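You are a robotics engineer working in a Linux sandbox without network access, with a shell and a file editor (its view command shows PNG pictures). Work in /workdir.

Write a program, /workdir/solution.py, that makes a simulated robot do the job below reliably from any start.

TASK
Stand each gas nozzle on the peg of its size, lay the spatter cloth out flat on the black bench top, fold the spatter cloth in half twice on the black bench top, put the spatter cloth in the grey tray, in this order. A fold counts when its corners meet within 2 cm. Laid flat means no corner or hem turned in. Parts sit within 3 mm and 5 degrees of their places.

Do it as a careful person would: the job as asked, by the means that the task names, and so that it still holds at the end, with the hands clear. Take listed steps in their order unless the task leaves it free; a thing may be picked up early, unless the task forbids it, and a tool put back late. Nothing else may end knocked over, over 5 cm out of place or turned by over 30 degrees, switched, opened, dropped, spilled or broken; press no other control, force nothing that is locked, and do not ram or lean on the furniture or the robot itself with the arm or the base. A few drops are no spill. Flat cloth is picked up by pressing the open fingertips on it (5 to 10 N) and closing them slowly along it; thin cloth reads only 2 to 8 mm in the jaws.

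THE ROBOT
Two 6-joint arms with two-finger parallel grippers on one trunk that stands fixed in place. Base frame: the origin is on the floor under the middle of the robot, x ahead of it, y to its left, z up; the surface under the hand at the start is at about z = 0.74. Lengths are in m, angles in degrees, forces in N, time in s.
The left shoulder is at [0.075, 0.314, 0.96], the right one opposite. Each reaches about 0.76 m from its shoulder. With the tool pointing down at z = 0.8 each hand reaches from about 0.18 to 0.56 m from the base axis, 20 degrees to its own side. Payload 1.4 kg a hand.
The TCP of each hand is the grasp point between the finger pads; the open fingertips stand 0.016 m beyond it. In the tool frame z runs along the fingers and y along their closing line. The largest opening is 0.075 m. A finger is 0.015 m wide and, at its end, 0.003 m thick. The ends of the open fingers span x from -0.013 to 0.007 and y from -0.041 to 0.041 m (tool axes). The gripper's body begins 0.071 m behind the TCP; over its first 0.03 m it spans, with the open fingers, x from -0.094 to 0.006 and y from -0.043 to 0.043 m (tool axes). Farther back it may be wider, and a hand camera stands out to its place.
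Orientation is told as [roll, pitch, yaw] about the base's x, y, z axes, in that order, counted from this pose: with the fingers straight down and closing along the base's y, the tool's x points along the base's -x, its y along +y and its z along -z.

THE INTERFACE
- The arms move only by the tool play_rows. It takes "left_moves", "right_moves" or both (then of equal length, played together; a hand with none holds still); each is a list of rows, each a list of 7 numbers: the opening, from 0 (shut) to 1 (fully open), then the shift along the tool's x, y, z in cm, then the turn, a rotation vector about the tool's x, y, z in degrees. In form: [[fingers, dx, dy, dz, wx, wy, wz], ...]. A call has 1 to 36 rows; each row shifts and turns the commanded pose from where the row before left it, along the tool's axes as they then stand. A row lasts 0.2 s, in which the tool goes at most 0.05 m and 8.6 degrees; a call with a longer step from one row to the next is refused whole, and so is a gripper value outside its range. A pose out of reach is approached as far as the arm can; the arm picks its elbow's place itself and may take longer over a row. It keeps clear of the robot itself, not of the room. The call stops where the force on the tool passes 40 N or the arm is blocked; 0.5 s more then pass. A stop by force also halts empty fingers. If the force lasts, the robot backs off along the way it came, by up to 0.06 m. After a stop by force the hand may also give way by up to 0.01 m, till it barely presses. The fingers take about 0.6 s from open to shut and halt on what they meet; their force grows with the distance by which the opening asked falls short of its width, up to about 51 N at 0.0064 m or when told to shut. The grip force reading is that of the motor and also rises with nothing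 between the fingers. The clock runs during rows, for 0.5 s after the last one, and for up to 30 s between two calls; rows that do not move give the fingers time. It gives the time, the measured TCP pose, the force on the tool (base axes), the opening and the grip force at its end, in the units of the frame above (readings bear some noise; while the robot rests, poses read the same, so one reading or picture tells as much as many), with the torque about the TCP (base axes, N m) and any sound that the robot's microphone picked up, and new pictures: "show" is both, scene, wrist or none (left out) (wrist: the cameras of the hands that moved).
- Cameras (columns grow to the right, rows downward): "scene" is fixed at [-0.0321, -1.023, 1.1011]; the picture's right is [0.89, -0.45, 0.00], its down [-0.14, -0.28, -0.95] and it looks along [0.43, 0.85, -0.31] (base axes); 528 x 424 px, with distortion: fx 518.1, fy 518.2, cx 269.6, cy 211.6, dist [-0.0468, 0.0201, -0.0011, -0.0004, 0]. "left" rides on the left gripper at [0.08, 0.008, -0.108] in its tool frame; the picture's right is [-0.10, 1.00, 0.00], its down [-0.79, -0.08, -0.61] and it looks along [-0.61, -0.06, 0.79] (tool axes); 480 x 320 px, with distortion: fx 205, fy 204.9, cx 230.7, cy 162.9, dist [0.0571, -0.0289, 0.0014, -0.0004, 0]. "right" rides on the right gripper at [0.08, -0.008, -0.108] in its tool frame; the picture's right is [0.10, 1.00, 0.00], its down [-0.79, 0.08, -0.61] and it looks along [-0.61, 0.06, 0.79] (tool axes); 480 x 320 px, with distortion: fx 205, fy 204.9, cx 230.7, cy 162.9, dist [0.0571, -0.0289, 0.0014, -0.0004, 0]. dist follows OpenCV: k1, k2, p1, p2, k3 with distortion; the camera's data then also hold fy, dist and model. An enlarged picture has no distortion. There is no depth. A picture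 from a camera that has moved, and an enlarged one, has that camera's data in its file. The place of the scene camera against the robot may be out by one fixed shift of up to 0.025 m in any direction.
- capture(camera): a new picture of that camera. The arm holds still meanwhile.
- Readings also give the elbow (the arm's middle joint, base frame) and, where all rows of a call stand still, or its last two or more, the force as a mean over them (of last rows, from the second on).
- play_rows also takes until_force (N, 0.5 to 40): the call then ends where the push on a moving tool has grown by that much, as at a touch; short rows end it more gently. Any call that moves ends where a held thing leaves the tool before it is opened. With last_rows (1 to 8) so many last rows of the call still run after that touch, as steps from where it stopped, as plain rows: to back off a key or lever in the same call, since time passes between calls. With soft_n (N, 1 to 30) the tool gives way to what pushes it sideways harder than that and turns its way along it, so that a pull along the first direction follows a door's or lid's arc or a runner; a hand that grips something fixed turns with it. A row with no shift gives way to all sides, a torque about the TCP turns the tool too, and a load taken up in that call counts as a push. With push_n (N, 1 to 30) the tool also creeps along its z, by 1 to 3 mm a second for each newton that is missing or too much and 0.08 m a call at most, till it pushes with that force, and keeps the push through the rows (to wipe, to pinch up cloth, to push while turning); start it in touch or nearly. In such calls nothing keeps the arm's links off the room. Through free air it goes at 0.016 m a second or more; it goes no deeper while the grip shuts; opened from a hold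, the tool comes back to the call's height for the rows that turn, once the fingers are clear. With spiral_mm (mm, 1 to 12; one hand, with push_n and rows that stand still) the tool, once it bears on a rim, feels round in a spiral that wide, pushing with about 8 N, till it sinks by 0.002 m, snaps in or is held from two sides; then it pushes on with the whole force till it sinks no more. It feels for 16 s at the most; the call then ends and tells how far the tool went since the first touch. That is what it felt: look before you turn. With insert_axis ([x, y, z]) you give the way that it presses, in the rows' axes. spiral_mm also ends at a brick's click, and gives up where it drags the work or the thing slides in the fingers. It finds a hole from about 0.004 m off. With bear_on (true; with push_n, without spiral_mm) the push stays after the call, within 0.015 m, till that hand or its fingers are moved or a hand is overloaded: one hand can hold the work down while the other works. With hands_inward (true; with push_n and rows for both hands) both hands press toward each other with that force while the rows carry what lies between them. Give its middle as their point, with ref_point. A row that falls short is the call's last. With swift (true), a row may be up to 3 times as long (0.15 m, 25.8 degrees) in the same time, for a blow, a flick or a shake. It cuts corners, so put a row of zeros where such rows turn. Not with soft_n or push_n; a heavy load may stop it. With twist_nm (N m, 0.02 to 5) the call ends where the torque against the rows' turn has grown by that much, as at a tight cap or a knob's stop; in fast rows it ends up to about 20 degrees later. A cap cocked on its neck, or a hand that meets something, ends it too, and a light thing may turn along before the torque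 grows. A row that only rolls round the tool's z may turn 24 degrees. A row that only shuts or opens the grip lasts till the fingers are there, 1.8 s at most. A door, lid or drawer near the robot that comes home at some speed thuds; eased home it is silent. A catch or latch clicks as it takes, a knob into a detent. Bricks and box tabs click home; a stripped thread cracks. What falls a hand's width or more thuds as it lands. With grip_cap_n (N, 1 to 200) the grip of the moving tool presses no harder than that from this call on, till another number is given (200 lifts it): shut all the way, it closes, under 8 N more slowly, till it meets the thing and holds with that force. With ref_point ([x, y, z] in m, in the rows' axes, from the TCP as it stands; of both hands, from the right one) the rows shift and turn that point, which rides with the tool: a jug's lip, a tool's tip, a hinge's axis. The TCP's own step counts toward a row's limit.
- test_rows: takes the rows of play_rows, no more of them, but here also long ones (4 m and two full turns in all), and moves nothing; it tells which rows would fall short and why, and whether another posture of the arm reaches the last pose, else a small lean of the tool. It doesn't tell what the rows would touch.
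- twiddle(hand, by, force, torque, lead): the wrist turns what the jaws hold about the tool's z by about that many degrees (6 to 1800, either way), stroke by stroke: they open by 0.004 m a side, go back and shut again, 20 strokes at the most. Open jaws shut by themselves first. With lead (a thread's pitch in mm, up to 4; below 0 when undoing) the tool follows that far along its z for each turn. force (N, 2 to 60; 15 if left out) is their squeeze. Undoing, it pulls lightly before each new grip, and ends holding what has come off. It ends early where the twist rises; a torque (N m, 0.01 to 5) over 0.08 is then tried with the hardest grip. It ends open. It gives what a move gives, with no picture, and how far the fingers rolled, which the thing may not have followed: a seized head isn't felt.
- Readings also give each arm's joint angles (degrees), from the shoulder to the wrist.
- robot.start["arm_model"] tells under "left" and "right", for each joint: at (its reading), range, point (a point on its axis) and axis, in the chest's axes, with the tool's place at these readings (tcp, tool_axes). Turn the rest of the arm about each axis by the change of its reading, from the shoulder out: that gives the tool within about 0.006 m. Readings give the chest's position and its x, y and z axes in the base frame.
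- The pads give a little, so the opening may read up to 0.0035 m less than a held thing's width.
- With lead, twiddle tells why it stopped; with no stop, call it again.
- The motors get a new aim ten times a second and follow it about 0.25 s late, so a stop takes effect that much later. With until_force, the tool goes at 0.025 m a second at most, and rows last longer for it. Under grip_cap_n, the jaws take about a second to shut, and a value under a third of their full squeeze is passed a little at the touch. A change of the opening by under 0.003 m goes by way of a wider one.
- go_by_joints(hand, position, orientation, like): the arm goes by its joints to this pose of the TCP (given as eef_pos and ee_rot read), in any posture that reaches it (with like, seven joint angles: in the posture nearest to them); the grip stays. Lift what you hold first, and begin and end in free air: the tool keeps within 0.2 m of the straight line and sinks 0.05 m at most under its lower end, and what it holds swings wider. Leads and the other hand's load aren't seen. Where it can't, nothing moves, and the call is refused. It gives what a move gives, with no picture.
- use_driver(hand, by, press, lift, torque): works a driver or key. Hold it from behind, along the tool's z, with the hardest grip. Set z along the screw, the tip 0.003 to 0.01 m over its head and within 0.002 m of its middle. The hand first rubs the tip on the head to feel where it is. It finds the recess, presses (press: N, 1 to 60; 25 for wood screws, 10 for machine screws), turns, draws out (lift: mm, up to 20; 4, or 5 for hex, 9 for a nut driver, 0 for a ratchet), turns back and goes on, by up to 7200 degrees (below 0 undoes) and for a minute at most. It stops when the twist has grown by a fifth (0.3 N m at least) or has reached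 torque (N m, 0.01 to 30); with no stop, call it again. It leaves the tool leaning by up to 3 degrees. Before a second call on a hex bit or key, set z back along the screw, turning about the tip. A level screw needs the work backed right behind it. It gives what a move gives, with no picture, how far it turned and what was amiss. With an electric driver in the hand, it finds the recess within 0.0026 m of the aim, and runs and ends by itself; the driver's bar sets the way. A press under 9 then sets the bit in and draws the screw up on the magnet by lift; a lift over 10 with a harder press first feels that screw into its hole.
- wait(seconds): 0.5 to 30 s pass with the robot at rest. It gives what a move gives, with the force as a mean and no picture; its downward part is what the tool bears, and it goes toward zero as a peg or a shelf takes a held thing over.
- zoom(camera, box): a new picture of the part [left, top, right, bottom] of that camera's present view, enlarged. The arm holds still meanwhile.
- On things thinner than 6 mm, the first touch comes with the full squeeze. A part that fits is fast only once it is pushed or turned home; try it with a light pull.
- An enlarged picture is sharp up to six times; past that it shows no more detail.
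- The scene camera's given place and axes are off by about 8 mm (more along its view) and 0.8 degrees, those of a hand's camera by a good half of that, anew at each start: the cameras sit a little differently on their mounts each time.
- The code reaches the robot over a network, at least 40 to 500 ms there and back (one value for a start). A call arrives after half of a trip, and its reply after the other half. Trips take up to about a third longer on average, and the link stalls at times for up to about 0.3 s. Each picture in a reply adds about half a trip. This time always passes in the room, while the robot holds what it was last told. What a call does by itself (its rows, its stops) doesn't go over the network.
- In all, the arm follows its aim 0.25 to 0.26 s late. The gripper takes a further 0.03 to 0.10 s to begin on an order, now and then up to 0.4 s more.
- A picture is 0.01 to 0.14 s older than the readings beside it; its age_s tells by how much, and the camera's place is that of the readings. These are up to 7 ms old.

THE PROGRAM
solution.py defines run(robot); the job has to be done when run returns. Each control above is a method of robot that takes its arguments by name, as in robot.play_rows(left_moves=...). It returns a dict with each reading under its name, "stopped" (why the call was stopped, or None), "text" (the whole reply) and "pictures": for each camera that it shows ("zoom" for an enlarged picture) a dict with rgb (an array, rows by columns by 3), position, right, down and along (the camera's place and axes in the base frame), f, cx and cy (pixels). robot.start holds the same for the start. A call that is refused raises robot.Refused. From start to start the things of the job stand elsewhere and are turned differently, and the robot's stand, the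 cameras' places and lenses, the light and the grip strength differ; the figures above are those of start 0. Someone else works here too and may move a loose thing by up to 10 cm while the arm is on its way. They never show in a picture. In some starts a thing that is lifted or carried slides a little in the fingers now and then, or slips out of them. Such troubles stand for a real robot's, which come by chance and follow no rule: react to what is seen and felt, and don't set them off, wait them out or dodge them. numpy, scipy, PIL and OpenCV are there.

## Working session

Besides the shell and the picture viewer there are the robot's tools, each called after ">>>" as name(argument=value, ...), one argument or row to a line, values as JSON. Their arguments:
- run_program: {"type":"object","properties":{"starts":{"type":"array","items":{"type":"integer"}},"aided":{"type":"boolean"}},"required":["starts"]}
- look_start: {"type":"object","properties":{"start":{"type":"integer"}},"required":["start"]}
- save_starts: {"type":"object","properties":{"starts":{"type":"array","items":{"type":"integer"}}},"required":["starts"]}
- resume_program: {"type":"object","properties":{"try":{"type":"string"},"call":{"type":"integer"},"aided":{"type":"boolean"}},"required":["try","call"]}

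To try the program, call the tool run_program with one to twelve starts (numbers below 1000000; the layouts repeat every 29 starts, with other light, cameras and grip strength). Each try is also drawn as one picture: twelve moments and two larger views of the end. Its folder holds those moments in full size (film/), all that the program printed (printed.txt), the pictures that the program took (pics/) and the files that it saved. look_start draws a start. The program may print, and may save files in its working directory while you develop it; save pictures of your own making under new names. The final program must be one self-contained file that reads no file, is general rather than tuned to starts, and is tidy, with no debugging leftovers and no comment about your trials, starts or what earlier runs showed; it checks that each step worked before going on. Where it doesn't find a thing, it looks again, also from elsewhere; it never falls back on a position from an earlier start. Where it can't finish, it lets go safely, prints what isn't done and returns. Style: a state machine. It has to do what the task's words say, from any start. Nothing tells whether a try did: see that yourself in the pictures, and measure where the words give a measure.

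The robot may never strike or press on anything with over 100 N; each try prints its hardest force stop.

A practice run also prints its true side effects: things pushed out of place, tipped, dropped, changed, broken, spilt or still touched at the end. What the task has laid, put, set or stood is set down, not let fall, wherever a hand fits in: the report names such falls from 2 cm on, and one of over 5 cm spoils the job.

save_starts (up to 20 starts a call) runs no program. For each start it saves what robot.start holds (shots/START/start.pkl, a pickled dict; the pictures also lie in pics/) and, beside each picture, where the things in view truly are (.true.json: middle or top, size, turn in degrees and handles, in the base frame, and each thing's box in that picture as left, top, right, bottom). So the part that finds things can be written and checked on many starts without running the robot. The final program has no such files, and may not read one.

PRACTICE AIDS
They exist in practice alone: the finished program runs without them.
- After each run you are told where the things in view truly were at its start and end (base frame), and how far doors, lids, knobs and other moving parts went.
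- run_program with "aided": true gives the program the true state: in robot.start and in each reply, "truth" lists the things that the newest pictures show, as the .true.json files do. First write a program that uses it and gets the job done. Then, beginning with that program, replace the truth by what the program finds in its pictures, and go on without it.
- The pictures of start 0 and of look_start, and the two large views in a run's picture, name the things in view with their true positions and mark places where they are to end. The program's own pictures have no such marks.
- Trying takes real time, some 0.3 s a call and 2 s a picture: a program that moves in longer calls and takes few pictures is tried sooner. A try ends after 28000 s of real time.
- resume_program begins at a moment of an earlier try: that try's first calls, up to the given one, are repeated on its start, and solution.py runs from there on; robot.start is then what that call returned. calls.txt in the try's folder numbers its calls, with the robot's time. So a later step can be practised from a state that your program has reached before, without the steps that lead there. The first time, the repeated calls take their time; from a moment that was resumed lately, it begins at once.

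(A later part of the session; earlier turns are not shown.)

>>> run_program(
  starts=[29,31,33,35,37,40,41,47,49,52,54,56],
  aided=true,
)

```text
start 29: the program ran to its end; ended at 921 s after 563 calls; force stops 0; side effects: none; picture: runs/089_start29/film.png
truly, at the start (base frame, m): ten millimetre gas nozzle middle [0.366, 0.531, 0.756], turned -15.0 degrees; thirteen millimetre gas nozzle middle [0.625, 0.392, 0.758], turned -105.0 degrees; sixteen millimetre gas nozzle middle [0.457, 0.342, 0.759], turned 96.0 degrees; nineteen millimetre gas nozzle middle [0.601, 0.487, 0.761], turned 48.0 degrees; twenty-two millimetre gas nozzle middle [0.561, 0.374, 0.762], turned -52.0 degrees; twenty-five millimetre gas nozzle middle [0.343, 0.399, 0.763], turned 165.0 degrees; spatter cloth middle [0.518, -0.065, 0.745], its own corners [[0.482, -0.095, 0.744], [0.379, -0.282, 0.741], [0.405, -0.151, 0.742], [0.694, 0.148, 0.765]], 52% lying open; black bench top top [0.6, -0.03, 0.74], turned -90.0 degrees; grey tray top [0.452, -0.446, 0.744], turned -95.0 degrees; wide bush middle [0.445, 0.79, 0.757], turned -90.0 degrees; grey tray middle [0.452, -0.446, 0.757], turned -95.0 degrees
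truly, at the end (base frame, m): ten millimetre gas nozzle middle [0.335, 0.259, 0.77], turned -12.0 degrees; thirteen millimetre gas nozzle middle [0.388, 0.259, 0.772], turned -103.0 degrees; sixteen millimetre gas nozzle middle [0.441, 0.26, 0.773], turned 96.0 degrees; nineteen millimetre gas nozzle middle [0.494, 0.259, 0.775], turned 44.0 degrees; twenty-two millimetre gas nozzle middle [0.547, 0.26, 0.776], turned -58.0 degrees; twenty-five millimetre gas nozzle middle [0.6, 0.26, 0.777], turned 161.0 degrees; spatter cloth middle [0.433, -0.456, 0.749], its own corners [[0.353, -0.361, 0.748], [0.355, -0.35, 0.745], [0.353, -0.341, 0.747], [0.361, -0.34, 0.749]], 28% lying open; black bench top top [0.6, -0.03, 0.74], turned -90.0 degrees; grey tray top [0.452, -0.446, 0.744], turned -95.0 degrees; grey tray middle [0.452, -0.446, 0.757], turned -95.0 degrees
#263 noz t346
#312 s L[-18,-7,0,2] s[418,353,445,353]b8 2.2 2.6
#341 n L[-3,2,-3,4] s[444,363,445,356]b6 2.2/2.2
fold_first: the cloth is not held at its middle
#367 s L[-7,-98,-2,-115] s[430,257,447,236]b6 2.2/2.2
#400 n L[-3,2,-5,1] s[437,366,445,358]b13 2.2/2.6
#426 f1 [-8,9][-1,12] s[180,438,179,446]b13 turn_l 2.6/2.6
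#469 f2 y-3 M22 [-10,-3,6][7,-1,5][11,4,3] 2.6/6.7
#534 q M17 [11,-4,6][16,-2,4][12,2,3] s[196,215,172,218]b8 put_in
#562 tray M22 [-11,1,8][11,-5,9][9,3,7] out90 done5 9.6
real 1400

start 31: the program ran to its end; ended at 969 s after 666 calls; force stops 0; side effects: none; picture: runs/089_start31/film.png
truly, at the start (base frame, m): ten millimetre gas nozzle middle [0.421, 0.461, 0.756], turned -51.0 degrees; thirteen millimetre gas nozzle middle [0.381, 0.414, 0.758], turned 133.0 degrees; sixteen millimetre gas nozzle middle [0.37, 0.327, 0.759], turned -24.0 degrees; nineteen millimetre gas nozzle middle [0.494, 0.387, 0.761], turned 112.0 degrees; twenty-two millimetre gas nozzle middle [0.334, 0.464, 0.762], turned -111.0 degrees; twenty-five millimetre gas nozzle middle [0.301, 0.36, 0.763], turned 32.0 degrees; spatter cloth middle [0.414, -0.014, 0.745], its own corners [[0.381, -0.046, 0.744], [0.294, -0.241, 0.741], [0.309, -0.109, 0.742], [0.571, 0.214, 0.765]], 52% lying open; black bench top top [0.55, -0.03, 0.74], turned -90.0 degrees; grey tray top [0.408, -0.443, 0.744], turned -104.0 degrees; wide bush middle [0.395, 0.79, 0.757], turned -90.0 degrees; corner boss middle [0.45, 0.79, 0.757], turned -90.0 degrees; wide bush middle [0.395, 0.84, 0.757], turned -90.0 degrees; slotted top plate middle [0.32, 0.885, 0.766], turned -90.0 degrees; corner boss middle [0.5, 0.79, 0.757], turned -90.0 degrees
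truly, at the end (base frame, m): ten millimetre gas nozzle middle [0.285, 0.26, 0.77], turned -56.0 degrees; thirteen millimetre gas nozzle middle [0.339, 0.26, 0.772], turned 147.0 degrees; sixteen millimetre gas nozzle middle [0.391, 0.259, 0.773], turned -26.0 degrees; nineteen millimetre gas nozzle middle [0.444, 0.26, 0.775], turned 78.0 degrees; twenty-two millimetre gas nozzle middle [0.497, 0.259, 0.776], turned -109.0 degrees; twenty-five millimetre gas nozzle middle [0.55, 0.26, 0.777], turned 33.0 degrees; spatter cloth middle [0.388, -0.44, 0.749], its own corners [[0.311, -0.334, 0.757], [0.313, -0.334, 0.745], [0.308, -0.329, 0.749], [0.345, -0.321, 0.76]], 27% lying open; black bench top top [0.55, -0.03, 0.74], turned -90.0 degrees; grey tray top [0.408, -0.443, 0.744], turned -104.0 degrees; grey tray middle [0.408, -0.443, 0.757], turned -104.0 degrees; wide bush middle [0.395, 0.79, 0.757], turned -90.0 degrees; corner boss middle [0.45, 0.79, 0.757], turned -90.0 degrees
move_nozzle: the 19 mm nozzle is not as it was seen before
#330 noz t384
#377 s L[-20,-32,-2,2] s[402,323,440,353]b7 1.8 2.4
#399 s1 L[-31,-8,-10,2] s[415,357,433,353]b6
#429 n L[-28,-55,-2,4] s[386,343,438,357]b13 2.4/2.4
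#448 n1 L[-50,-57,-10,5] s[385,330,435,358]b8
#482 n L[-8,-36,-2,4] s[435,318,442,355]b9 2.4/3.2
#497 nd L[-11,0,1,3] s[435,353,445,357]b10
#523 f1 [21,4][-6,8] s[170,438,186,453]b10 turn_l 2.4/2.4
#573 f2 y-12 M32 [-2,3,15][4,-24,20][8,5,6] 3.2/4.2
#637 q M40 [5,0,12][14,-32,15][5,6,6] s[163,209,171,202]b25 put_in
#665 tray M39 [-1,2,17][21,-28,20][4,6,9] out93 done5 10.9
real 1435

start 33: the program ran to its end; ended at 877 s after 555 calls; force stops 1, the hardest at 40 N; side effects: none; picture: runs/089_start33/film.png
truly, at the start (base frame, m): ten millimetre gas nozzle middle [0.368, 0.492, 0.756], turned 25.0 degrees; thirteen millimetre gas nozzle middle [0.514, 0.388, 0.758], turned -58.0 degrees; sixteen millimetre gas nozzle middle [0.256, 0.437, 0.759], turned 65.0 degrees; nineteen millimetre gas nozzle middle [0.412, 0.468, 0.761], turned 23.0 degrees; twenty-two millimetre gas nozzle middle [0.386, 0.564, 0.762], turned 1.0 degrees; twenty-five millimetre gas nozzle middle [0.535, 0.457, 0.763], turned -94.0 degrees; spatter cloth middle [0.34, 0.049, 0.745], its own corners [[0.305, 0.02, 0.744], [0.203, -0.169, 0.741], [0.228, -0.038, 0.742], [0.514, 0.265, 0.765]], 52% lying open; black bench top top [0.5, 0.02, 0.74], turned -90.0 degrees; grey tray top [0.437, -0.366, 0.744], turned -95.0 degrees; wide bush middle [0.345, 0.84, 0.757], turned -90.0 degrees; grey tray middle [0.437, -0.366, 0.757], turned -95.0 degrees; corner boss middle [0.4, 0.84, 0.757], turned -90.0 degrees
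truly, at the end (base frame, m): ten millimetre gas nozzle middle [0.235, 0.31, 0.77], turned 19.0 degrees; thirteen millimetre gas nozzle middle [0.288, 0.31, 0.772], turned -57.0 degrees; sixteen millimetre gas nozzle middle [0.341, 0.31, 0.773], turned 68.0 degrees; nineteen millimetre gas nozzle middle [0.394, 0.31, 0.775], turned 28.0 degrees; twenty-two millimetre gas nozzle middle [0.447, 0.309, 0.776], turned 1.0 degrees; twenty-five millimetre gas nozzle middle [0.5, 0.309, 0.777], turned -52.0 degrees; spatter cloth middle [0.324, 0.059, 0.751], its own corners [[0.206, 0.116, 0.755], [0.428, -0.026, 0.741], [0.293, -0.145, 0.741], [0.429, 0.203, 0.741]], 41% lying open; black bench top top [0.5, 0.02, 0.74], turned -90.0 degrees; grey tray top [0.437, -0.366, 0.744], turned -95.0 degrees; grey tray middle [0.437, -0.366, 0.757], turned -95.0 degrees
#310 noz t403
#381 s L[-96,-83,-4,-102] s[409,281,446,269]b55 1.6 0.0 2.3
#419 n L[-67,-43,1,-118] s[410,321,449,248]b2 3.5/6.2
#436 n0 L[-91,-37,1,-96] s[398,325,452,265]b61
#453 n01 L[-77,-24,-1,-95] s[418,341,450,265]b70
#480 n013 L[-74,-12,-21,-88] s[359,450,422,339]b135
spread_out: the hands do not get to their places
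#529 s013 L[-320,-46,-195,-50] s[235,313,247,223]b84 2.0 2.3
#554 s L[-176,-170,-66,-111] s[301,131,311,220]b106 3.9/2.0
Not done: lay the cloth flat; fold the cloth once; fold the cloth twice; put the cloth in the tray
real 1270

start 35: the program ran to its end; ended at 944 s after 828 calls; force stops 0; side effects: none; picture: runs/089_start35/film.png
truly, at the start (base frame, m): ten millimetre gas nozzle middle [0.524, 0.439, 0.756], turned 126.0 degrees; thirteen millimetre gas nozzle middle [0.65, 0.454, 0.758], turned 172.0 degrees; sixteen millimetre gas nozzle middle [0.439, 0.428, 0.759], turned -138.0 degrees; nineteen millimetre gas nozzle middle [0.31, 0.47, 0.761], turned 123.0 degrees; twenty-two millimetre gas nozzle middle [0.426, 0.492, 0.762], turned -53.0 degrees; twenty-five millimetre gas nozzle middle [0.329, 0.597, 0.763], turned 134.0 degrees; spatter cloth middle [0.445, 0.08, 0.745], its own corners [[0.406, 0.056, 0.744], [0.279, -0.116, 0.741], [0.322, 0.01, 0.742], [0.648, 0.268, 0.765]], 51% lying open; black bench top top [0.6, 0.07, 0.74], turned -90.0 degrees; grey tray top [0.451, -0.37, 0.744], turned -90.0 degrees
truly, at the end (base frame, m): ten millimetre gas nozzle middle [0.335, 0.359, 0.77], turned 97.0 degrees; thirteen millimetre gas nozzle middle [0.389, 0.36, 0.772], turned 179.0 degrees; sixteen millimetre gas nozzle middle [0.441, 0.36, 0.773], turned -137.0 degrees; nineteen millimetre gas nozzle middle [0.494, 0.36, 0.775], turned 127.0 degrees; twenty-two millimetre gas nozzle middle [0.547, 0.36, 0.776], turned -57.0 degrees; twenty-five millimetre gas nozzle middle [0.601, 0.36, 0.777], turned -49.0 degrees; spatter cloth middle [0.449, -0.38, 0.748], its own corners [[0.365, -0.284, 0.76],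 [0.366, -0.278, 0.745], [0.36, -0.272, 0.747], [0.364, -0.271, 0.751]], 28% lying open; black bench top top [0.6, 0.07, 0.74], turned -90.0 degrees; grey tray top [0.451, -0.37, 0.744], turned -90.0 degrees; grey tray middle [0.451, -0.37, 0.757], turned -90.0 degrees
move_nozzle: the nozzle has slipped out
move_nozzle: the 16 mm nozzle is not as it was seen before
move_nozzle: the 10 mm nozzle does not go on its peg
move_nozzle: the 25 mm nozzle is not as it was seen before
#591 noz t608
#637 s L[-17,-6,-1,-2] s[426,343,439,346]b5 2.3 2.4
#665 n L[-1,2,-4,4] s[441,349,438,350]b4 2.3/2.4
#690 f1 [-6,8][-5,6] s[181,435,169,441]b8 turn_l 2.3/2.3
#734 f2 y-6 M55 [-39,-6,33][5,4,9][5,6,3] 2.9/5.0
#799 q M18 [12,-8,12][14,5,5][8,6,3] s[189,217,182,219]b7 put_in
#827 tray M18 [-6,1,20][7,2,11][6,6,7] out106 done5 11.9
real 1305

start 37: the program ran to its end; ended at 844 s after 655 calls; force stops 0; side effects: none; picture: runs/089_start37/film.png
truly, at the start (base frame, m): ten millimetre gas nozzle middle [0.381, 0.568, 0.756], turned -44.0 degrees; thirteen millimetre gas nozzle middle [0.617, 0.503, 0.758], turned 81.0 degrees; sixteen millimetre gas nozzle middle [0.439, 0.606, 0.759], turned 164.0 degrees; nineteen millimetre gas nozzle middle [0.446, 0.454, 0.761], turned 91.0 degrees; twenty-two millimetre gas nozzle middle [0.606, 0.449, 0.762], turned 125.0 degrees; twenty-five millimetre gas nozzle middle [0.501, 0.486, 0.763], turned -169.0 degrees; spatter cloth middle [0.452, 0.053, 0.745], its own corners [[0.413, 0.029, 0.744], [0.284, -0.142, 0.741], [0.329, -0.017, 0.742], [0.656, 0.24, 0.765]], 52% lying open; black bench top top [0.6, 0.07, 0.74], turned -90.0 degrees; grey tray top [0.537, -0.31, 0.744], turned -82.0 degrees
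truly, at the end (base frame, m): thirteen millimetre gas nozzle middle [0.388, 0.36, 0.772], turned 82.0 degrees; sixteen millimetre gas nozzle middle [0.441, 0.36, 0.773], turned 144.0 degrees; nineteen millimetre gas nozzle middle [0.495, 0.36, 0.775], turned 88.0 degrees; twenty-two millimetre gas nozzle middle [0.547, 0.36, 0.776], turned 129.0 degrees; twenty-five millimetre gas nozzle middle [0.6, 0.359, 0.777], turned -172.0 degrees; spatter cloth middle [0.467, -0.023, 0.745], its own corners [[0.382, 0.077, 0.749], [0.398, 0.081, 0.741], [0.393, 0.094, 0.744], [0.385, 0.089, 0.749]], 27% lying open; black bench top top [0.6, 0.07, 0.74], turned -90.0 degrees; grey tray top [0.537, -0.31, 0.744], turned -82.0 degrees; grey tray middle [0.537, -0.31, 0.757], turned -82.0 degrees
#286 noz t305
#338 s L[-15,-4,-1,-1] s[420,351,446,353]b9 2.2 2.6
#372 n L[-4,1,-4,3] s[434,355,446,351]b8 2.2/2.2
#401 f1 [-11,5][-3,10] s[183,434,174,447]b10 turn_l 2.2/2.2
#449 f2 y-4 M148 [-103,-93,6][-6,8,25][9,4,3] 2.6/4.4
#513 q M17 [-4,4,13][5,9,10][10,3,3] s[191,212,185,215]b13 put_in
put_in_tray: the fingers do not hold all layers of the cloth
#579 q M17 [0,15,7][9,13,8][12,5,4] s[181,219,189,213]b14 put_in 3.3
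put_in_tray: the fingers do not hold all layers of the cloth
#638 q M20 [-4,17,9][9,15,8][13,7,4] s[185,217,186,216]b9 put_in 3.3
put_in_tray: the fingers do not hold all layers of the cloth
Not done: put the cloth in the tray
real 1403

start 40: the program ran to its end; ended at 818 s after 575 calls; force stops 0; side effects: none; picture: runs/089_start40/film.png
truly, at the start (base frame, m): ten millimetre gas nozzle middle [0.33, 0.312, 0.756], turned -4.0 degrees; thirteen millimetre gas nozzle middle [0.574, 0.275, 0.758], turned 99.0 degrees; sixteen millimetre gas nozzle middle [0.263, 0.26, 0.759], turned 102.0 degrees; nineteen millimetre gas nozzle middle [0.658, 0.434, 0.761], turned -79.0 degrees; twenty-two millimetre gas nozzle middle [0.502, 0.445, 0.762], turned -173.0 degrees; twenty-five millimetre gas nozzle middle [0.48, 0.365, 0.763], turned 89.0 degrees; spatter cloth middle [0.504, -0.09, 0.745], its own corners [[0.465, -0.114, 0.744], [0.336, -0.285, 0.741], [0.381, -0.159, 0.742], [0.708, 0.097, 0.765]], 51% lying open; black bench top top [0.6, -0.08, 0.74], turned -90.0 degrees; grey tray top [0.495, -0.458, 0.744], turned -91.0 degrees; wide bush middle [0.445, 0.74, 0.757], turned -90.0 degrees; corner boss middle [0.5, 0.74, 0.757], turned -90.0 degrees; wide bush middle [0.445, 0.79, 0.757], turned -90.0 degrees; slotted top plate middle [0.37, 0.835, 0.766], turned -90.0 degrees; corner boss middle [0.55, 0.74, 0.757], turned -90.0 degrees
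truly, at the end (base frame, m): ten millimetre gas nozzle middle [0.335, 0.21, 0.77], turned -4.0 degrees; thirteen millimetre gas nozzle middle [0.389, 0.21, 0.772], turned 89.0 degrees; sixteen millimetre gas nozzle middle [0.441, 0.21, 0.773], turned 69.0 degrees; nineteen millimetre gas nozzle middle [0.494, 0.209, 0.775], turned -83.0 degrees; twenty-two millimetre gas nozzle middle [0.547, 0.21, 0.776], turned -171.0 degrees; twenty-five millimetre gas nozzle middle [0.6, 0.21, 0.777], turned 91.0 degrees; spatter cloth middle [0.395, -0.048, 0.742], its own corners [[0.552, 0.172, 0.741], [0.581, -0.241, 0.742], [0.235, -0.273, 0.731], [0.328, 0.128, 0.742]], 89% lying open; black bench top top [0.6, -0.08, 0.74], turned -90.0 degrees; grey tray top [0.495, -0.458, 0.744], turned -91.0 degrees; grey tray middle [0.495, -0.458, 0.757], turned -91.0 degrees; wide bush middle [0.445, 0.74, 0.757], turned -90.0 degrees; corner boss middle [0.5, 0.74, 0.757], turned -90.0 degrees; wide bush middle [0.445, 0.79, 0.757], turned -90.0 degrees
#265 noz t279
#314 s L[-12,-18,-1,2] s[421,341,444,349]b6 2.1 2.4
#342 n L[-2,3,-4,-3] s[438,354,441,347]b6 2.7/2.7
#370 f1 [-10,17][-5,17] s[166,440,160,461]b12 unfold 2.1/2.4
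#392 s L[-36,-49,-52,-131] s[415,302,412,277]b6 1.8/1.5
#426 n L[-17,-115,-14,-161] s[435,268,410,255]b25 2.4/3.3
#462 f L[-6,-77,-15,-186] s[422,297,437,228]b79 2.1/2.1
lay_near_hem: the cloth has slipped out
#485 n L[-23,-79,-43,-173] s[410,308,438,254]b75 1.8/2.1
#506 n0 L[-16,-70,-35,-173] s[409,315,442,257]b76
#524 n01 L[-20,-9,-22,-171] s[400,345,444,254]b115
#560 n L[-25,-5,-19,-126] s[429,342,411,264]b87 1.8/1.8
Not done: lay the cloth flat; fold the cloth once; fold the cloth twice; put the cloth in the tray
real 1244

start 41: the program ran to its end; ended at 776 s after 621 calls; force stops 0; side effects: none; picture: runs/089_start41/film.png
truly, at the start (base frame, m): ten millimetre gas nozzle middle [0.528, 0.385, 0.756], turned 43.0 degrees; thirteen millimetre gas nozzle middle [0.351, 0.332, 0.758], turned 38.0 degrees; sixteen millimetre gas nozzle middle [0.299, 0.436, 0.759], turned -132.0 degrees; nineteen millimetre gas nozzle middle [0.487, 0.319, 0.761], turned 132.0 degrees; twenty-two millimetre gas nozzle middle [0.612, 0.316, 0.762], turned -105.0 degrees; twenty-five millimetre gas nozzle middle [0.659, 0.384, 0.763], turned -75.0 degrees; spatter cloth middle [0.499, -0.086, 0.745], its own corners [[0.467, -0.119, 0.744], [0.383, -0.316, 0.741], [0.396, -0.183, 0.742], [0.653, 0.145, 0.765]], 52% lying open; black bench top top [0.6, -0.08, 0.74], turned -90.0 degrees; grey tray top [0.535, -0.498, 0.744], turned -88.0 degrees; wide bush middle [0.445, 0.74, 0.757], turned -90.0 degrees; corner boss middle [0.5, 0.74, 0.757], turned -90.0 degrees; wide bush middle [0.445, 0.79, 0.757], turned -90.0 degrees; slotted top plate middle [0.37, 0.835, 0.766], turned -90.0 degrees
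truly, at the end (base frame, m): ten millimetre gas nozzle middle [0.335, 0.21, 0.77], turned 37.0 degrees; thirteen millimetre gas nozzle middle [0.388, 0.21, 0.772], turned 30.0 degrees; sixteen millimetre gas nozzle middle [0.441, 0.21, 0.773], turned -151.0 degrees; nineteen millimetre gas nozzle middle [0.494, 0.21, 0.775], turned 128.0 degrees; twenty-two millimetre gas nozzle middle [0.547, 0.21, 0.776], turned -112.0 degrees; twenty-five millimetre gas nozzle middle [0.6, 0.21, 0.777], turned -92.0 degrees; spatter cloth middle [0.537, -0.509, 0.748], its own corners [[0.467, -0.396, 0.75], [0.451, -0.403, 0.745], [0.448, -0.399, 0.749], [0.468, -0.403, 0.748]], 27% lying open; black bench top top [0.6, -0.08, 0.74], turned -90.0 degrees; grey tray top [0.535, -0.498, 0.744], turned -88.0 degrees; grey tray middle [0.535, -0.498, 0.757], turned -88.0 degrees
#330 noz t330
#375 s L[-30,-6,-5,-91] s[409,349,450,299]b20 2.5 2.7
#398 s3 L[-30,-4,-24,-91] s[410,360,436,302]b20
#421 s30 L[-36,-1,-13,-9] s[402,358,443,351]b17
#454 n L[-2,1,-11,-2] s[429,355,444,355]b8 1.8/2.7
#479 f1 [15,15][-1,5] s[171,438,176,462]b5 turn_l 2.2/2.2
#527 f2 y-7 M20 [0,-13,13][12,-16,4][5,2,5] 2.7/4.0
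#592 q M24 [14,-17,4][2,-16,4][4,4,7] s[180,199,194,198]b22 put_in
#620 tray M20 [7,-16,10][0,-17,8][4,3,9] out101 done5 13.5
real 1189

start 47: the program ran to its end; ended at 929 s after 618 calls; force stops 0; side effects: none; picture: runs/089_start47/film.png
truly, at the start (base frame, m): ten millimetre gas nozzle middle [0.244, 0.343, 0.756], turned 112.0 degrees; thirteen millimetre gas nozzle middle [0.552, 0.328, 0.758], turned 166.0 degrees; sixteen millimetre gas nozzle middle [0.272, 0.416, 0.759], turned 148.0 degrees; nineteen millimetre gas nozzle middle [0.367, 0.366, 0.761], turned 73.0 degrees; twenty-two millimetre gas nozzle middle [0.421, 0.375, 0.762], turned -176.0 degrees; twenty-five millimetre gas nozzle middle [0.495, 0.384, 0.763], turned -37.0 degrees; spatter cloth middle [0.46, -0.013, 0.745], its own corners [[0.421, -0.037, 0.744], [0.288, -0.205, 0.741], [0.336, -0.08, 0.742], [0.668, 0.17, 0.765]], 52% lying open; black bench top top [0.55, -0.03, 0.74], turned -90.0 degrees; grey tray top [0.465, -0.442, 0.744], turned -82.0 degrees; wide bush middle [0.395, 0.79, 0.757], turned -90.0 degrees; corner boss middle [0.45, 0.79, 0.757], turned -90.0 degrees; wide bush middle [0.395, 0.84, 0.757], turned -90.0 degrees; slotted top plate middle [0.32, 0.885, 0.766], turned -90.0 degrees; corner boss middle [0.5, 0.79, 0.757], turned -90.0 degrees
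truly, at the end (base frame, m): thirteen millimetre gas nozzle middle [0.338, 0.26, 0.772], turned 105.0 degrees; sixteen millimetre gas nozzle middle [0.391, 0.26, 0.773], turned 154.0 degrees; nineteen millimetre gas nozzle middle [0.444, 0.259, 0.775], turned 76.0 degrees; twenty-two millimetre gas nozzle middle [0.497, 0.259, 0.776], turned -173.0 degrees; twenty-five millimetre gas nozzle middle [0.55, 0.26, 0.777], turned -34.0 degrees; spatter cloth middle [0.488, -0.447, 0.748], its own corners [[0.377, -0.383, 0.755], [0.382, -0.368, 0.745], [0.373, -0.364, 0.747], [0.377, -0.37, 0.752]], 28% lying open; black bench top top [0.55, -0.03, 0.74], turned -90.0 degrees; grey tray top [0.465, -0.442, 0.744], turned -82.0 degrees; grey tray middle [0.465, -0.442, 0.757], turned -82.0 degrees; wide bush middle [0.395, 0.79, 0.757], turned -90.0 degrees; corner boss middle [0.45, 0.79, 0.757], turned -90.0 degrees; wide bush middle [0.395, 0.84, 0.757], turned -90.0 degrees
#316 noz t392
#362 s L[-20,-3,-2,0] s[423,348,445,345]b6 2.2 2.5
#392 n L[-2,3,-4,5] s[443,356,439,351]b6 1.9/2.2
#418 f1 [-6,8][-6,8] s[179,439,174,445]b11 turn_l 2.2/2.2
#466 f2 y-7 M66 [-51,-13,26][6,3,7][8,5,3] 2.5/4.7
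#530 q M23 [5,-16,8][6,2,5][8,6,3] s[194,228,175,223]b11 put_in
put_in_tray: the fingers do not hold all layers of the cloth
#594 q M11 [5,0,11][7,2,5][8,7,3] s[177,223,174,220]b19 put_in 3.4
#617 tray M21 [-14,8,15][-1,5,12][6,8,7] out94 done5 11.8
real 1434

start 49: the program ran to its end; ended at 1116 s after 758 calls; force stops 0; side effects: none; picture: runs/089_start49/film.png
truly, at the start (base frame, m): ten millimetre gas nozzle middle [0.322, 0.466, 0.756], turned 17.0 degrees; thirteen millimetre gas nozzle middle [0.444, 0.328, 0.758], turned 23.0 degrees; sixteen millimetre gas nozzle middle [0.313, 0.325, 0.759], turned -15.0 degrees; nineteen millimetre gas nozzle middle [0.311, 0.389, 0.761], turned -18.0 degrees; twenty-two millimetre gas nozzle middle [0.527, 0.513, 0.762], turned -100.0 degrees; twenty-five millimetre gas nozzle middle [0.459, 0.384, 0.763], turned -45.0 degrees; spatter cloth middle [0.449, -0.036, 0.745], its own corners [[0.407, -0.058, 0.744], [0.271, -0.222, 0.741], [0.322, -0.099, 0.742], [0.665, 0.135, 0.764]], 52% lying open; black bench top top [0.55, -0.03, 0.74], turned -90.0 degrees; grey tray top [0.451, -0.444, 0.744], turned -88.0 degrees; nozzle leaflet middle [0.711, 0.342, 0.873], turned -89.0 degrees
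truly, at the end (base frame, m): ten millimetre gas nozzle middle [0.285, 0.26, 0.77], turned 14.0 degrees; thirteen millimetre gas nozzle middle [0.338, 0.26, 0.772], turned 26.0 degrees; spatter cloth middle [0.424, -0.449, 0.748], its own corners [[0.332, -0.355, 0.753], [0.348, -0.349, 0.745], [0.344, -0.33, 0.746], [0.334, -0.346, 0.749]], 28% lying open; black bench top top [0.55, -0.03, 0.74], turned -90.0 degrees; grey tray top [0.451, -0.444, 0.744], turned -88.0 degrees; grey tray middle [0.451, -0.444, 0.757], turned -88.0 degrees
move_nozzle: the 25 mm nozzle is not seen on its peg
#321 noz t371
#369 s L[-20,-3,-1,0] s[416,347,441,353]b10 1.9 2.5
#400 n L[-2,3,-5,4] s[439,354,435,354]b17 2.2/2.2
#415 nd L[-4,4,0,6] s[445,362,444,358]b14
fold_first: the cloth is not held at its middle
#439 sd L[-8,-100,-1,-94] s[427,251,446,255]b8 2.4/2.5
#476 n L[-1,3,-4,3] s[447,356,444,343]b6 2.2/2.2
#500 f1 [-9,11][-6,10] s[169,440,174,456]b13 turn_l 2.7/2.7
#546 f2 y-4 M22 [-3,-1,19][7,6,4][11,6,3] 3.4/4.5
#612 q M14 [2,6,13][7,8,4][11,6,3] s[197,216,177,220]b20 put_in
put_in_tray: the fingers do not hold all layers of the cloth
#676 q M16 [3,13,10][10,8,4][11,6,4] s[189,220,175,210]b15 put_in 5.6
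put_in_tray: the fingers do not hold all layers of the cloth
#734 q M17 [6,11,8][13,11,5][14,6,4] s[183,215,190,217]b9 put_in 6.6
#757 tray M29 [-6,16,13][3,14,9][19,4,6] out97 done5 11.8
real 1666

start 52: the program ran to its end; ended at 706 s after 564 calls; force stops 0; side effects: none; picture: runs/089_start52/film.png
truly, at the start (base frame, m): ten millimetre gas nozzle middle [0.388, 0.431, 0.756], turned -117.0 degrees; thirteen millimetre gas nozzle middle [0.471, 0.585, 0.758], turned -126.0 degrees; sixteen millimetre gas nozzle middle [0.313, 0.585, 0.759], turned 146.0 degrees; nineteen millimetre gas nozzle middle [0.603, 0.434, 0.761], turned -172.0 degrees; twenty-two millimetre gas nozzle middle [0.484, 0.489, 0.762], turned 14.0 degrees; twenty-five millimetre gas nozzle middle [0.34, 0.502, 0.763], turned -140.0 degrees; spatter cloth middle [0.433, 0.069, 0.745], its own corners [[0.4, 0.037, 0.744], [0.308, -0.156, 0.741], [0.326, -0.024, 0.742], [0.595, 0.293, 0.765]], 51% lying open; black bench top top [0.6, 0.07, 0.74], turned -90.0 degrees; grey tray top [0.537, -0.304, 0.744], turned -82.0 degrees
truly, at the end (base frame, m): ten millimetre gas nozzle middle [0.335, 0.359, 0.77], turned -116.0 degrees; thirteen millimetre gas nozzle middle [0.388, 0.36, 0.772], turned -137.0 degrees; sixteen millimetre gas nozzle middle [0.441, 0.36, 0.773], turned 146.0 degrees; nineteen millimetre gas nozzle middle [0.494, 0.359, 0.775], turned -167.0 degrees; twenty-two millimetre gas nozzle middle [0.547, 0.36, 0.776], turned 17.0 degrees; twenty-five millimetre gas nozzle middle [0.6, 0.36, 0.777], turned -139.0 degrees; spatter cloth middle [0.523, -0.313, 0.749], its own corners [[0.409, -0.247, 0.752], [0.425, -0.235, 0.745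], [0.415, -0.228, 0.746], [0.413, -0.223, 0.749]], 28% lying open; black bench top top [0.6, 0.07, 0.74], turned -90.0 degrees; grey tray top [0.537, -0.304, 0.744], turned -82.0 degrees; grey tray middle [0.537, -0.304, 0.757], turned -82.0 degrees
#320 noz t341
#365 s L[-12,-6,-17,-6] s[425,358,434,342]b32 2.1 2.4
#397 n L[0,4,-2,5] s[442,356,438,346]b12 2.7/2.7
#425 f1 [-6,9][-9,8] s[173,440,177,452]b8 turn_l 2.1/2.4
#471 f2 y-6 M26 [-4,6,25][11,12,4][9,9,3] 2.7/4.5
#535 q M17 [13,9,6][13,11,5][9,9,2] s[193,215,188,213]b9 put_in
#563 tray M25 [-10,17,12][13,10,9][8,9,6] out100 done5 10.8
real 1071

start 54: the program ran to its end; ended at 311 s after 361 calls; force stops 1, the hardest at 40 N; side effects: none; picture: runs/089_start54/film.png
truly, at the start (base frame, m): ten millimetre gas nozzle middle [0.417, 0.305, 0.756], turned -178.0 degrees; thirteen millimetre gas nozzle middle [0.551, 0.41, 0.758], turned -120.0 degrees; sixteen millimetre gas nozzle middle [0.506, 0.298, 0.759], turned -151.0 degrees; nineteen millimetre gas nozzle middle [0.256, 0.343, 0.761], turned -2.0 degrees; twenty-two millimetre gas nozzle middle [0.406, 0.379, 0.762], turned -22.0 degrees; twenty-five millimetre gas nozzle middle [0.605, 0.328, 0.763], turned -163.0 degrees; spatter cloth middle [0.398, -0.067, 0.745], its own corners [[0.356, -0.086, 0.744], [0.208, -0.241, 0.741], [0.267, -0.121, 0.742], [0.622, 0.095, 0.765]], 52% lying open; black bench top top [0.55, -0.08, 0.74], turned -90.0 degrees; grey tray top [0.392, -0.486, 0.744], turned -76.0 degrees; wide bush middle [0.395, 0.74, 0.757], turned -90.0 degrees; corner boss middle [0.45, 0.74, 0.757], turned -90.0 degrees; wide bush middle [0.395, 0.79, 0.757], turned -90.0 degrees; slotted top plate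 middle [0.32, 0.835, 0.766], turned -90.0 degrees; corner boss middle [0.5, 0.74, 0.757], turned -90.0 degrees; corner boss middle [0.45, 0.79, 0.757], turned -90.0 degrees; corner boss middle [0.5, 0.79, 0.757], turned -90.0 degrees
truly, at the end (base frame, m): ten millimetre gas nozzle middle [0.417, 0.305, 0.756], turned -178.0 degrees; thirteen millimetre gas nozzle middle [0.338, 0.21, 0.772], turned -119.0 degrees; sixteen millimetre gas nozzle middle [0.391, 0.21, 0.773], turned -146.0 degrees; nineteen millimetre gas nozzle middle [0.445, 0.21, 0.775], turned 48.0 degrees; twenty-two millimetre gas nozzle middle [0.497, 0.21, 0.776], turned -24.0 degrees; twenty-five millimetre gas nozzle middle [0.55, 0.21, 0.777], turned -164.0 degrees; spatter cloth middle [0.398, -0.067, 0.745], its own corners [[0.356, -0.086, 0.744], [0.208, -0.241, 0.741], [0.267, -0.121, 0.742], [0.622, 0.095, 0.765]], 52% lying open; black bench top top [0.55, -0.08, 0.74], turned -90.0 degrees; grey tray top [0.392, -0.486, 0.744], turned -76.0 degrees; grey tray middle [0.392, -0.486, 0.757], turned -76.0 degrees; wide bush middle [0.395, 0.74, 0.757], turned -90.0 degrees; corner boss middle [0.45, 0.74, 0.757], turned -90.0 degrees; wide bush middle [0.395, 0.79, 0.757], turned -90.0 degrees; slotted top plate middle [0.32, 0.835, 0.766], turned -90.0 degrees; corner boss middle [0.5, 0.74, 0.757], turned -90.0 degrees; corner boss middle [0.45, 0.79, 0.757], turned -90.0 degrees
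move_nozzle: the 25 mm nozzle is not as it was seen before
move_nozzle: the 25 mm nozzle is not seen on its peg
move_nozzle: the 16 mm nozzle is not as it was seen before
move_nozzle: the 10 mm nozzle lies out of reach
move_nozzle: the 10 mm nozzle lies out of reach
move_nozzle: the 10 mm nozzle lies out of reach
move_nozzle: the 10 mm nozzle lies out of reach
move_nozzle: the 10 mm nozzle lies out of reach
move_nozzle: the 10 mm nozzle lies out of reach
move_nozzle: the 10 mm nozzle lies out of reach
move_nozzle: the 10 mm nozzle lies out of reach
move_nozzle: the 10 mm nozzle lies out of reach
Not done: stand the nozzles on their pegs; lay the cloth flat; fold the cloth once; fold the cloth twice; put the cloth in the tray
real 374

start 56: the program ran to its end; ended at 688 s after 616 calls; force stops 0; side effects: none; picture: runs/089_start56/film.png
truly, at the start (base frame, m): ten millimetre gas nozzle middle [0.318, 0.249, 0.756], turned 104.0 degrees; thirteen millimetre gas nozzle middle [0.27, 0.252, 0.758], turned 3.0 degrees; sixteen millimetre gas nozzle middle [0.3, 0.397, 0.759], turned 125.0 degrees; nineteen millimetre gas nozzle middle [0.407, 0.274, 0.761], turned -59.0 degrees; twenty-two millimetre gas nozzle middle [0.305, 0.318, 0.762], turned -118.0 degrees; twenty-five millimetre gas nozzle middle [0.48, 0.327, 0.763], turned 103.0 degrees; spatter cloth middle [0.445, -0.131, 0.745], its own corners [[0.409, -0.16, 0.744], [0.308, -0.349, 0.741], [0.333, -0.218, 0.742], [0.619, 0.085, 0.765]], 52% lying open; black bench top top [0.55, -0.13, 0.74], turned -90.0 degrees; grey tray top [0.384, -0.504, 0.744], turned -87.0 degrees; grey tray middle [0.384, -0.504, 0.757], turned -87.0 degrees
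truly, at the end (base frame, m): ten millimetre gas nozzle middle [0.285, 0.159, 0.77], turned 104.0 degrees; thirteen millimetre gas nozzle middle [0.339, 0.16, 0.772], turned 9.0 degrees; sixteen millimetre gas nozzle middle [0.39, 0.16, 0.773], turned 114.0 degrees; nineteen millimetre gas nozzle middle [0.444, 0.16, 0.775], turned -54.0 degrees; twenty-two millimetre gas nozzle middle [0.497, 0.159, 0.776], turned -120.0 degrees; twenty-five millimetre gas nozzle middle [0.55, 0.16, 0.777], turned 100.0 degrees; spatter cloth middle [0.309, -0.098, 0.748], its own corners [[0.352, 0.09, 0.741], [0.375, -0.273, 0.741], [0.342, -0.317, 0.741], [0.4, 0.094, 0.741]], 41% lying open; black bench top top [0.55, -0.13, 0.74], turned -90.0 degrees; grey tray top [0.384, -0.504, 0.744], turned -87.0 degrees; grey tray middle [0.384, -0.504, 0.757], turned -87.0 degrees; wide bush middle [0.395, 0.69, 0.757], turned -90.0 degrees; corner boss middle [0.45, 0.69, 0.757], turned -90.0 degrees; wide bush middle [0.395, 0.74, 0.757], turned -90.0 degrees; slotted top plate middle [0.32, 0.785, 0.766], turned -90.0 degrees; corner boss middle [0.5, 0.69, 0.757], turned -90.0 degrees; corner boss middle [0.45, 0.74, 0.757], turned -90.0 degrees
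move_nozzle: the 16 mm nozzle is not seen on its peg
move_nozzle: the 13 mm nozzle is not seen on its peg
#448 noz t446
#498 s L[-21,-5,-4,-1] s[418,352,441,346]b5 2.2 2.4
#529 n L[-2,0,-5,5] s[440,352,437,350]b6 2.4/2.2
fold_first: the hands do not reach far enough
#555 s L[-13,-343,-8,-316] s[438,170,436,176]b21 2.6/2.6
#592 s L[-56,-313,-19,-304] s[408,151,412,142]b15 0.0/2.2 2.6
#615 s L[-76,-295,-25,-302] s[361,104,421,150]b19 4.0/2.2
Not done: lay the cloth flat; fold the cloth once; fold the cloth twice; put the cloth in the tray
real 1074
```

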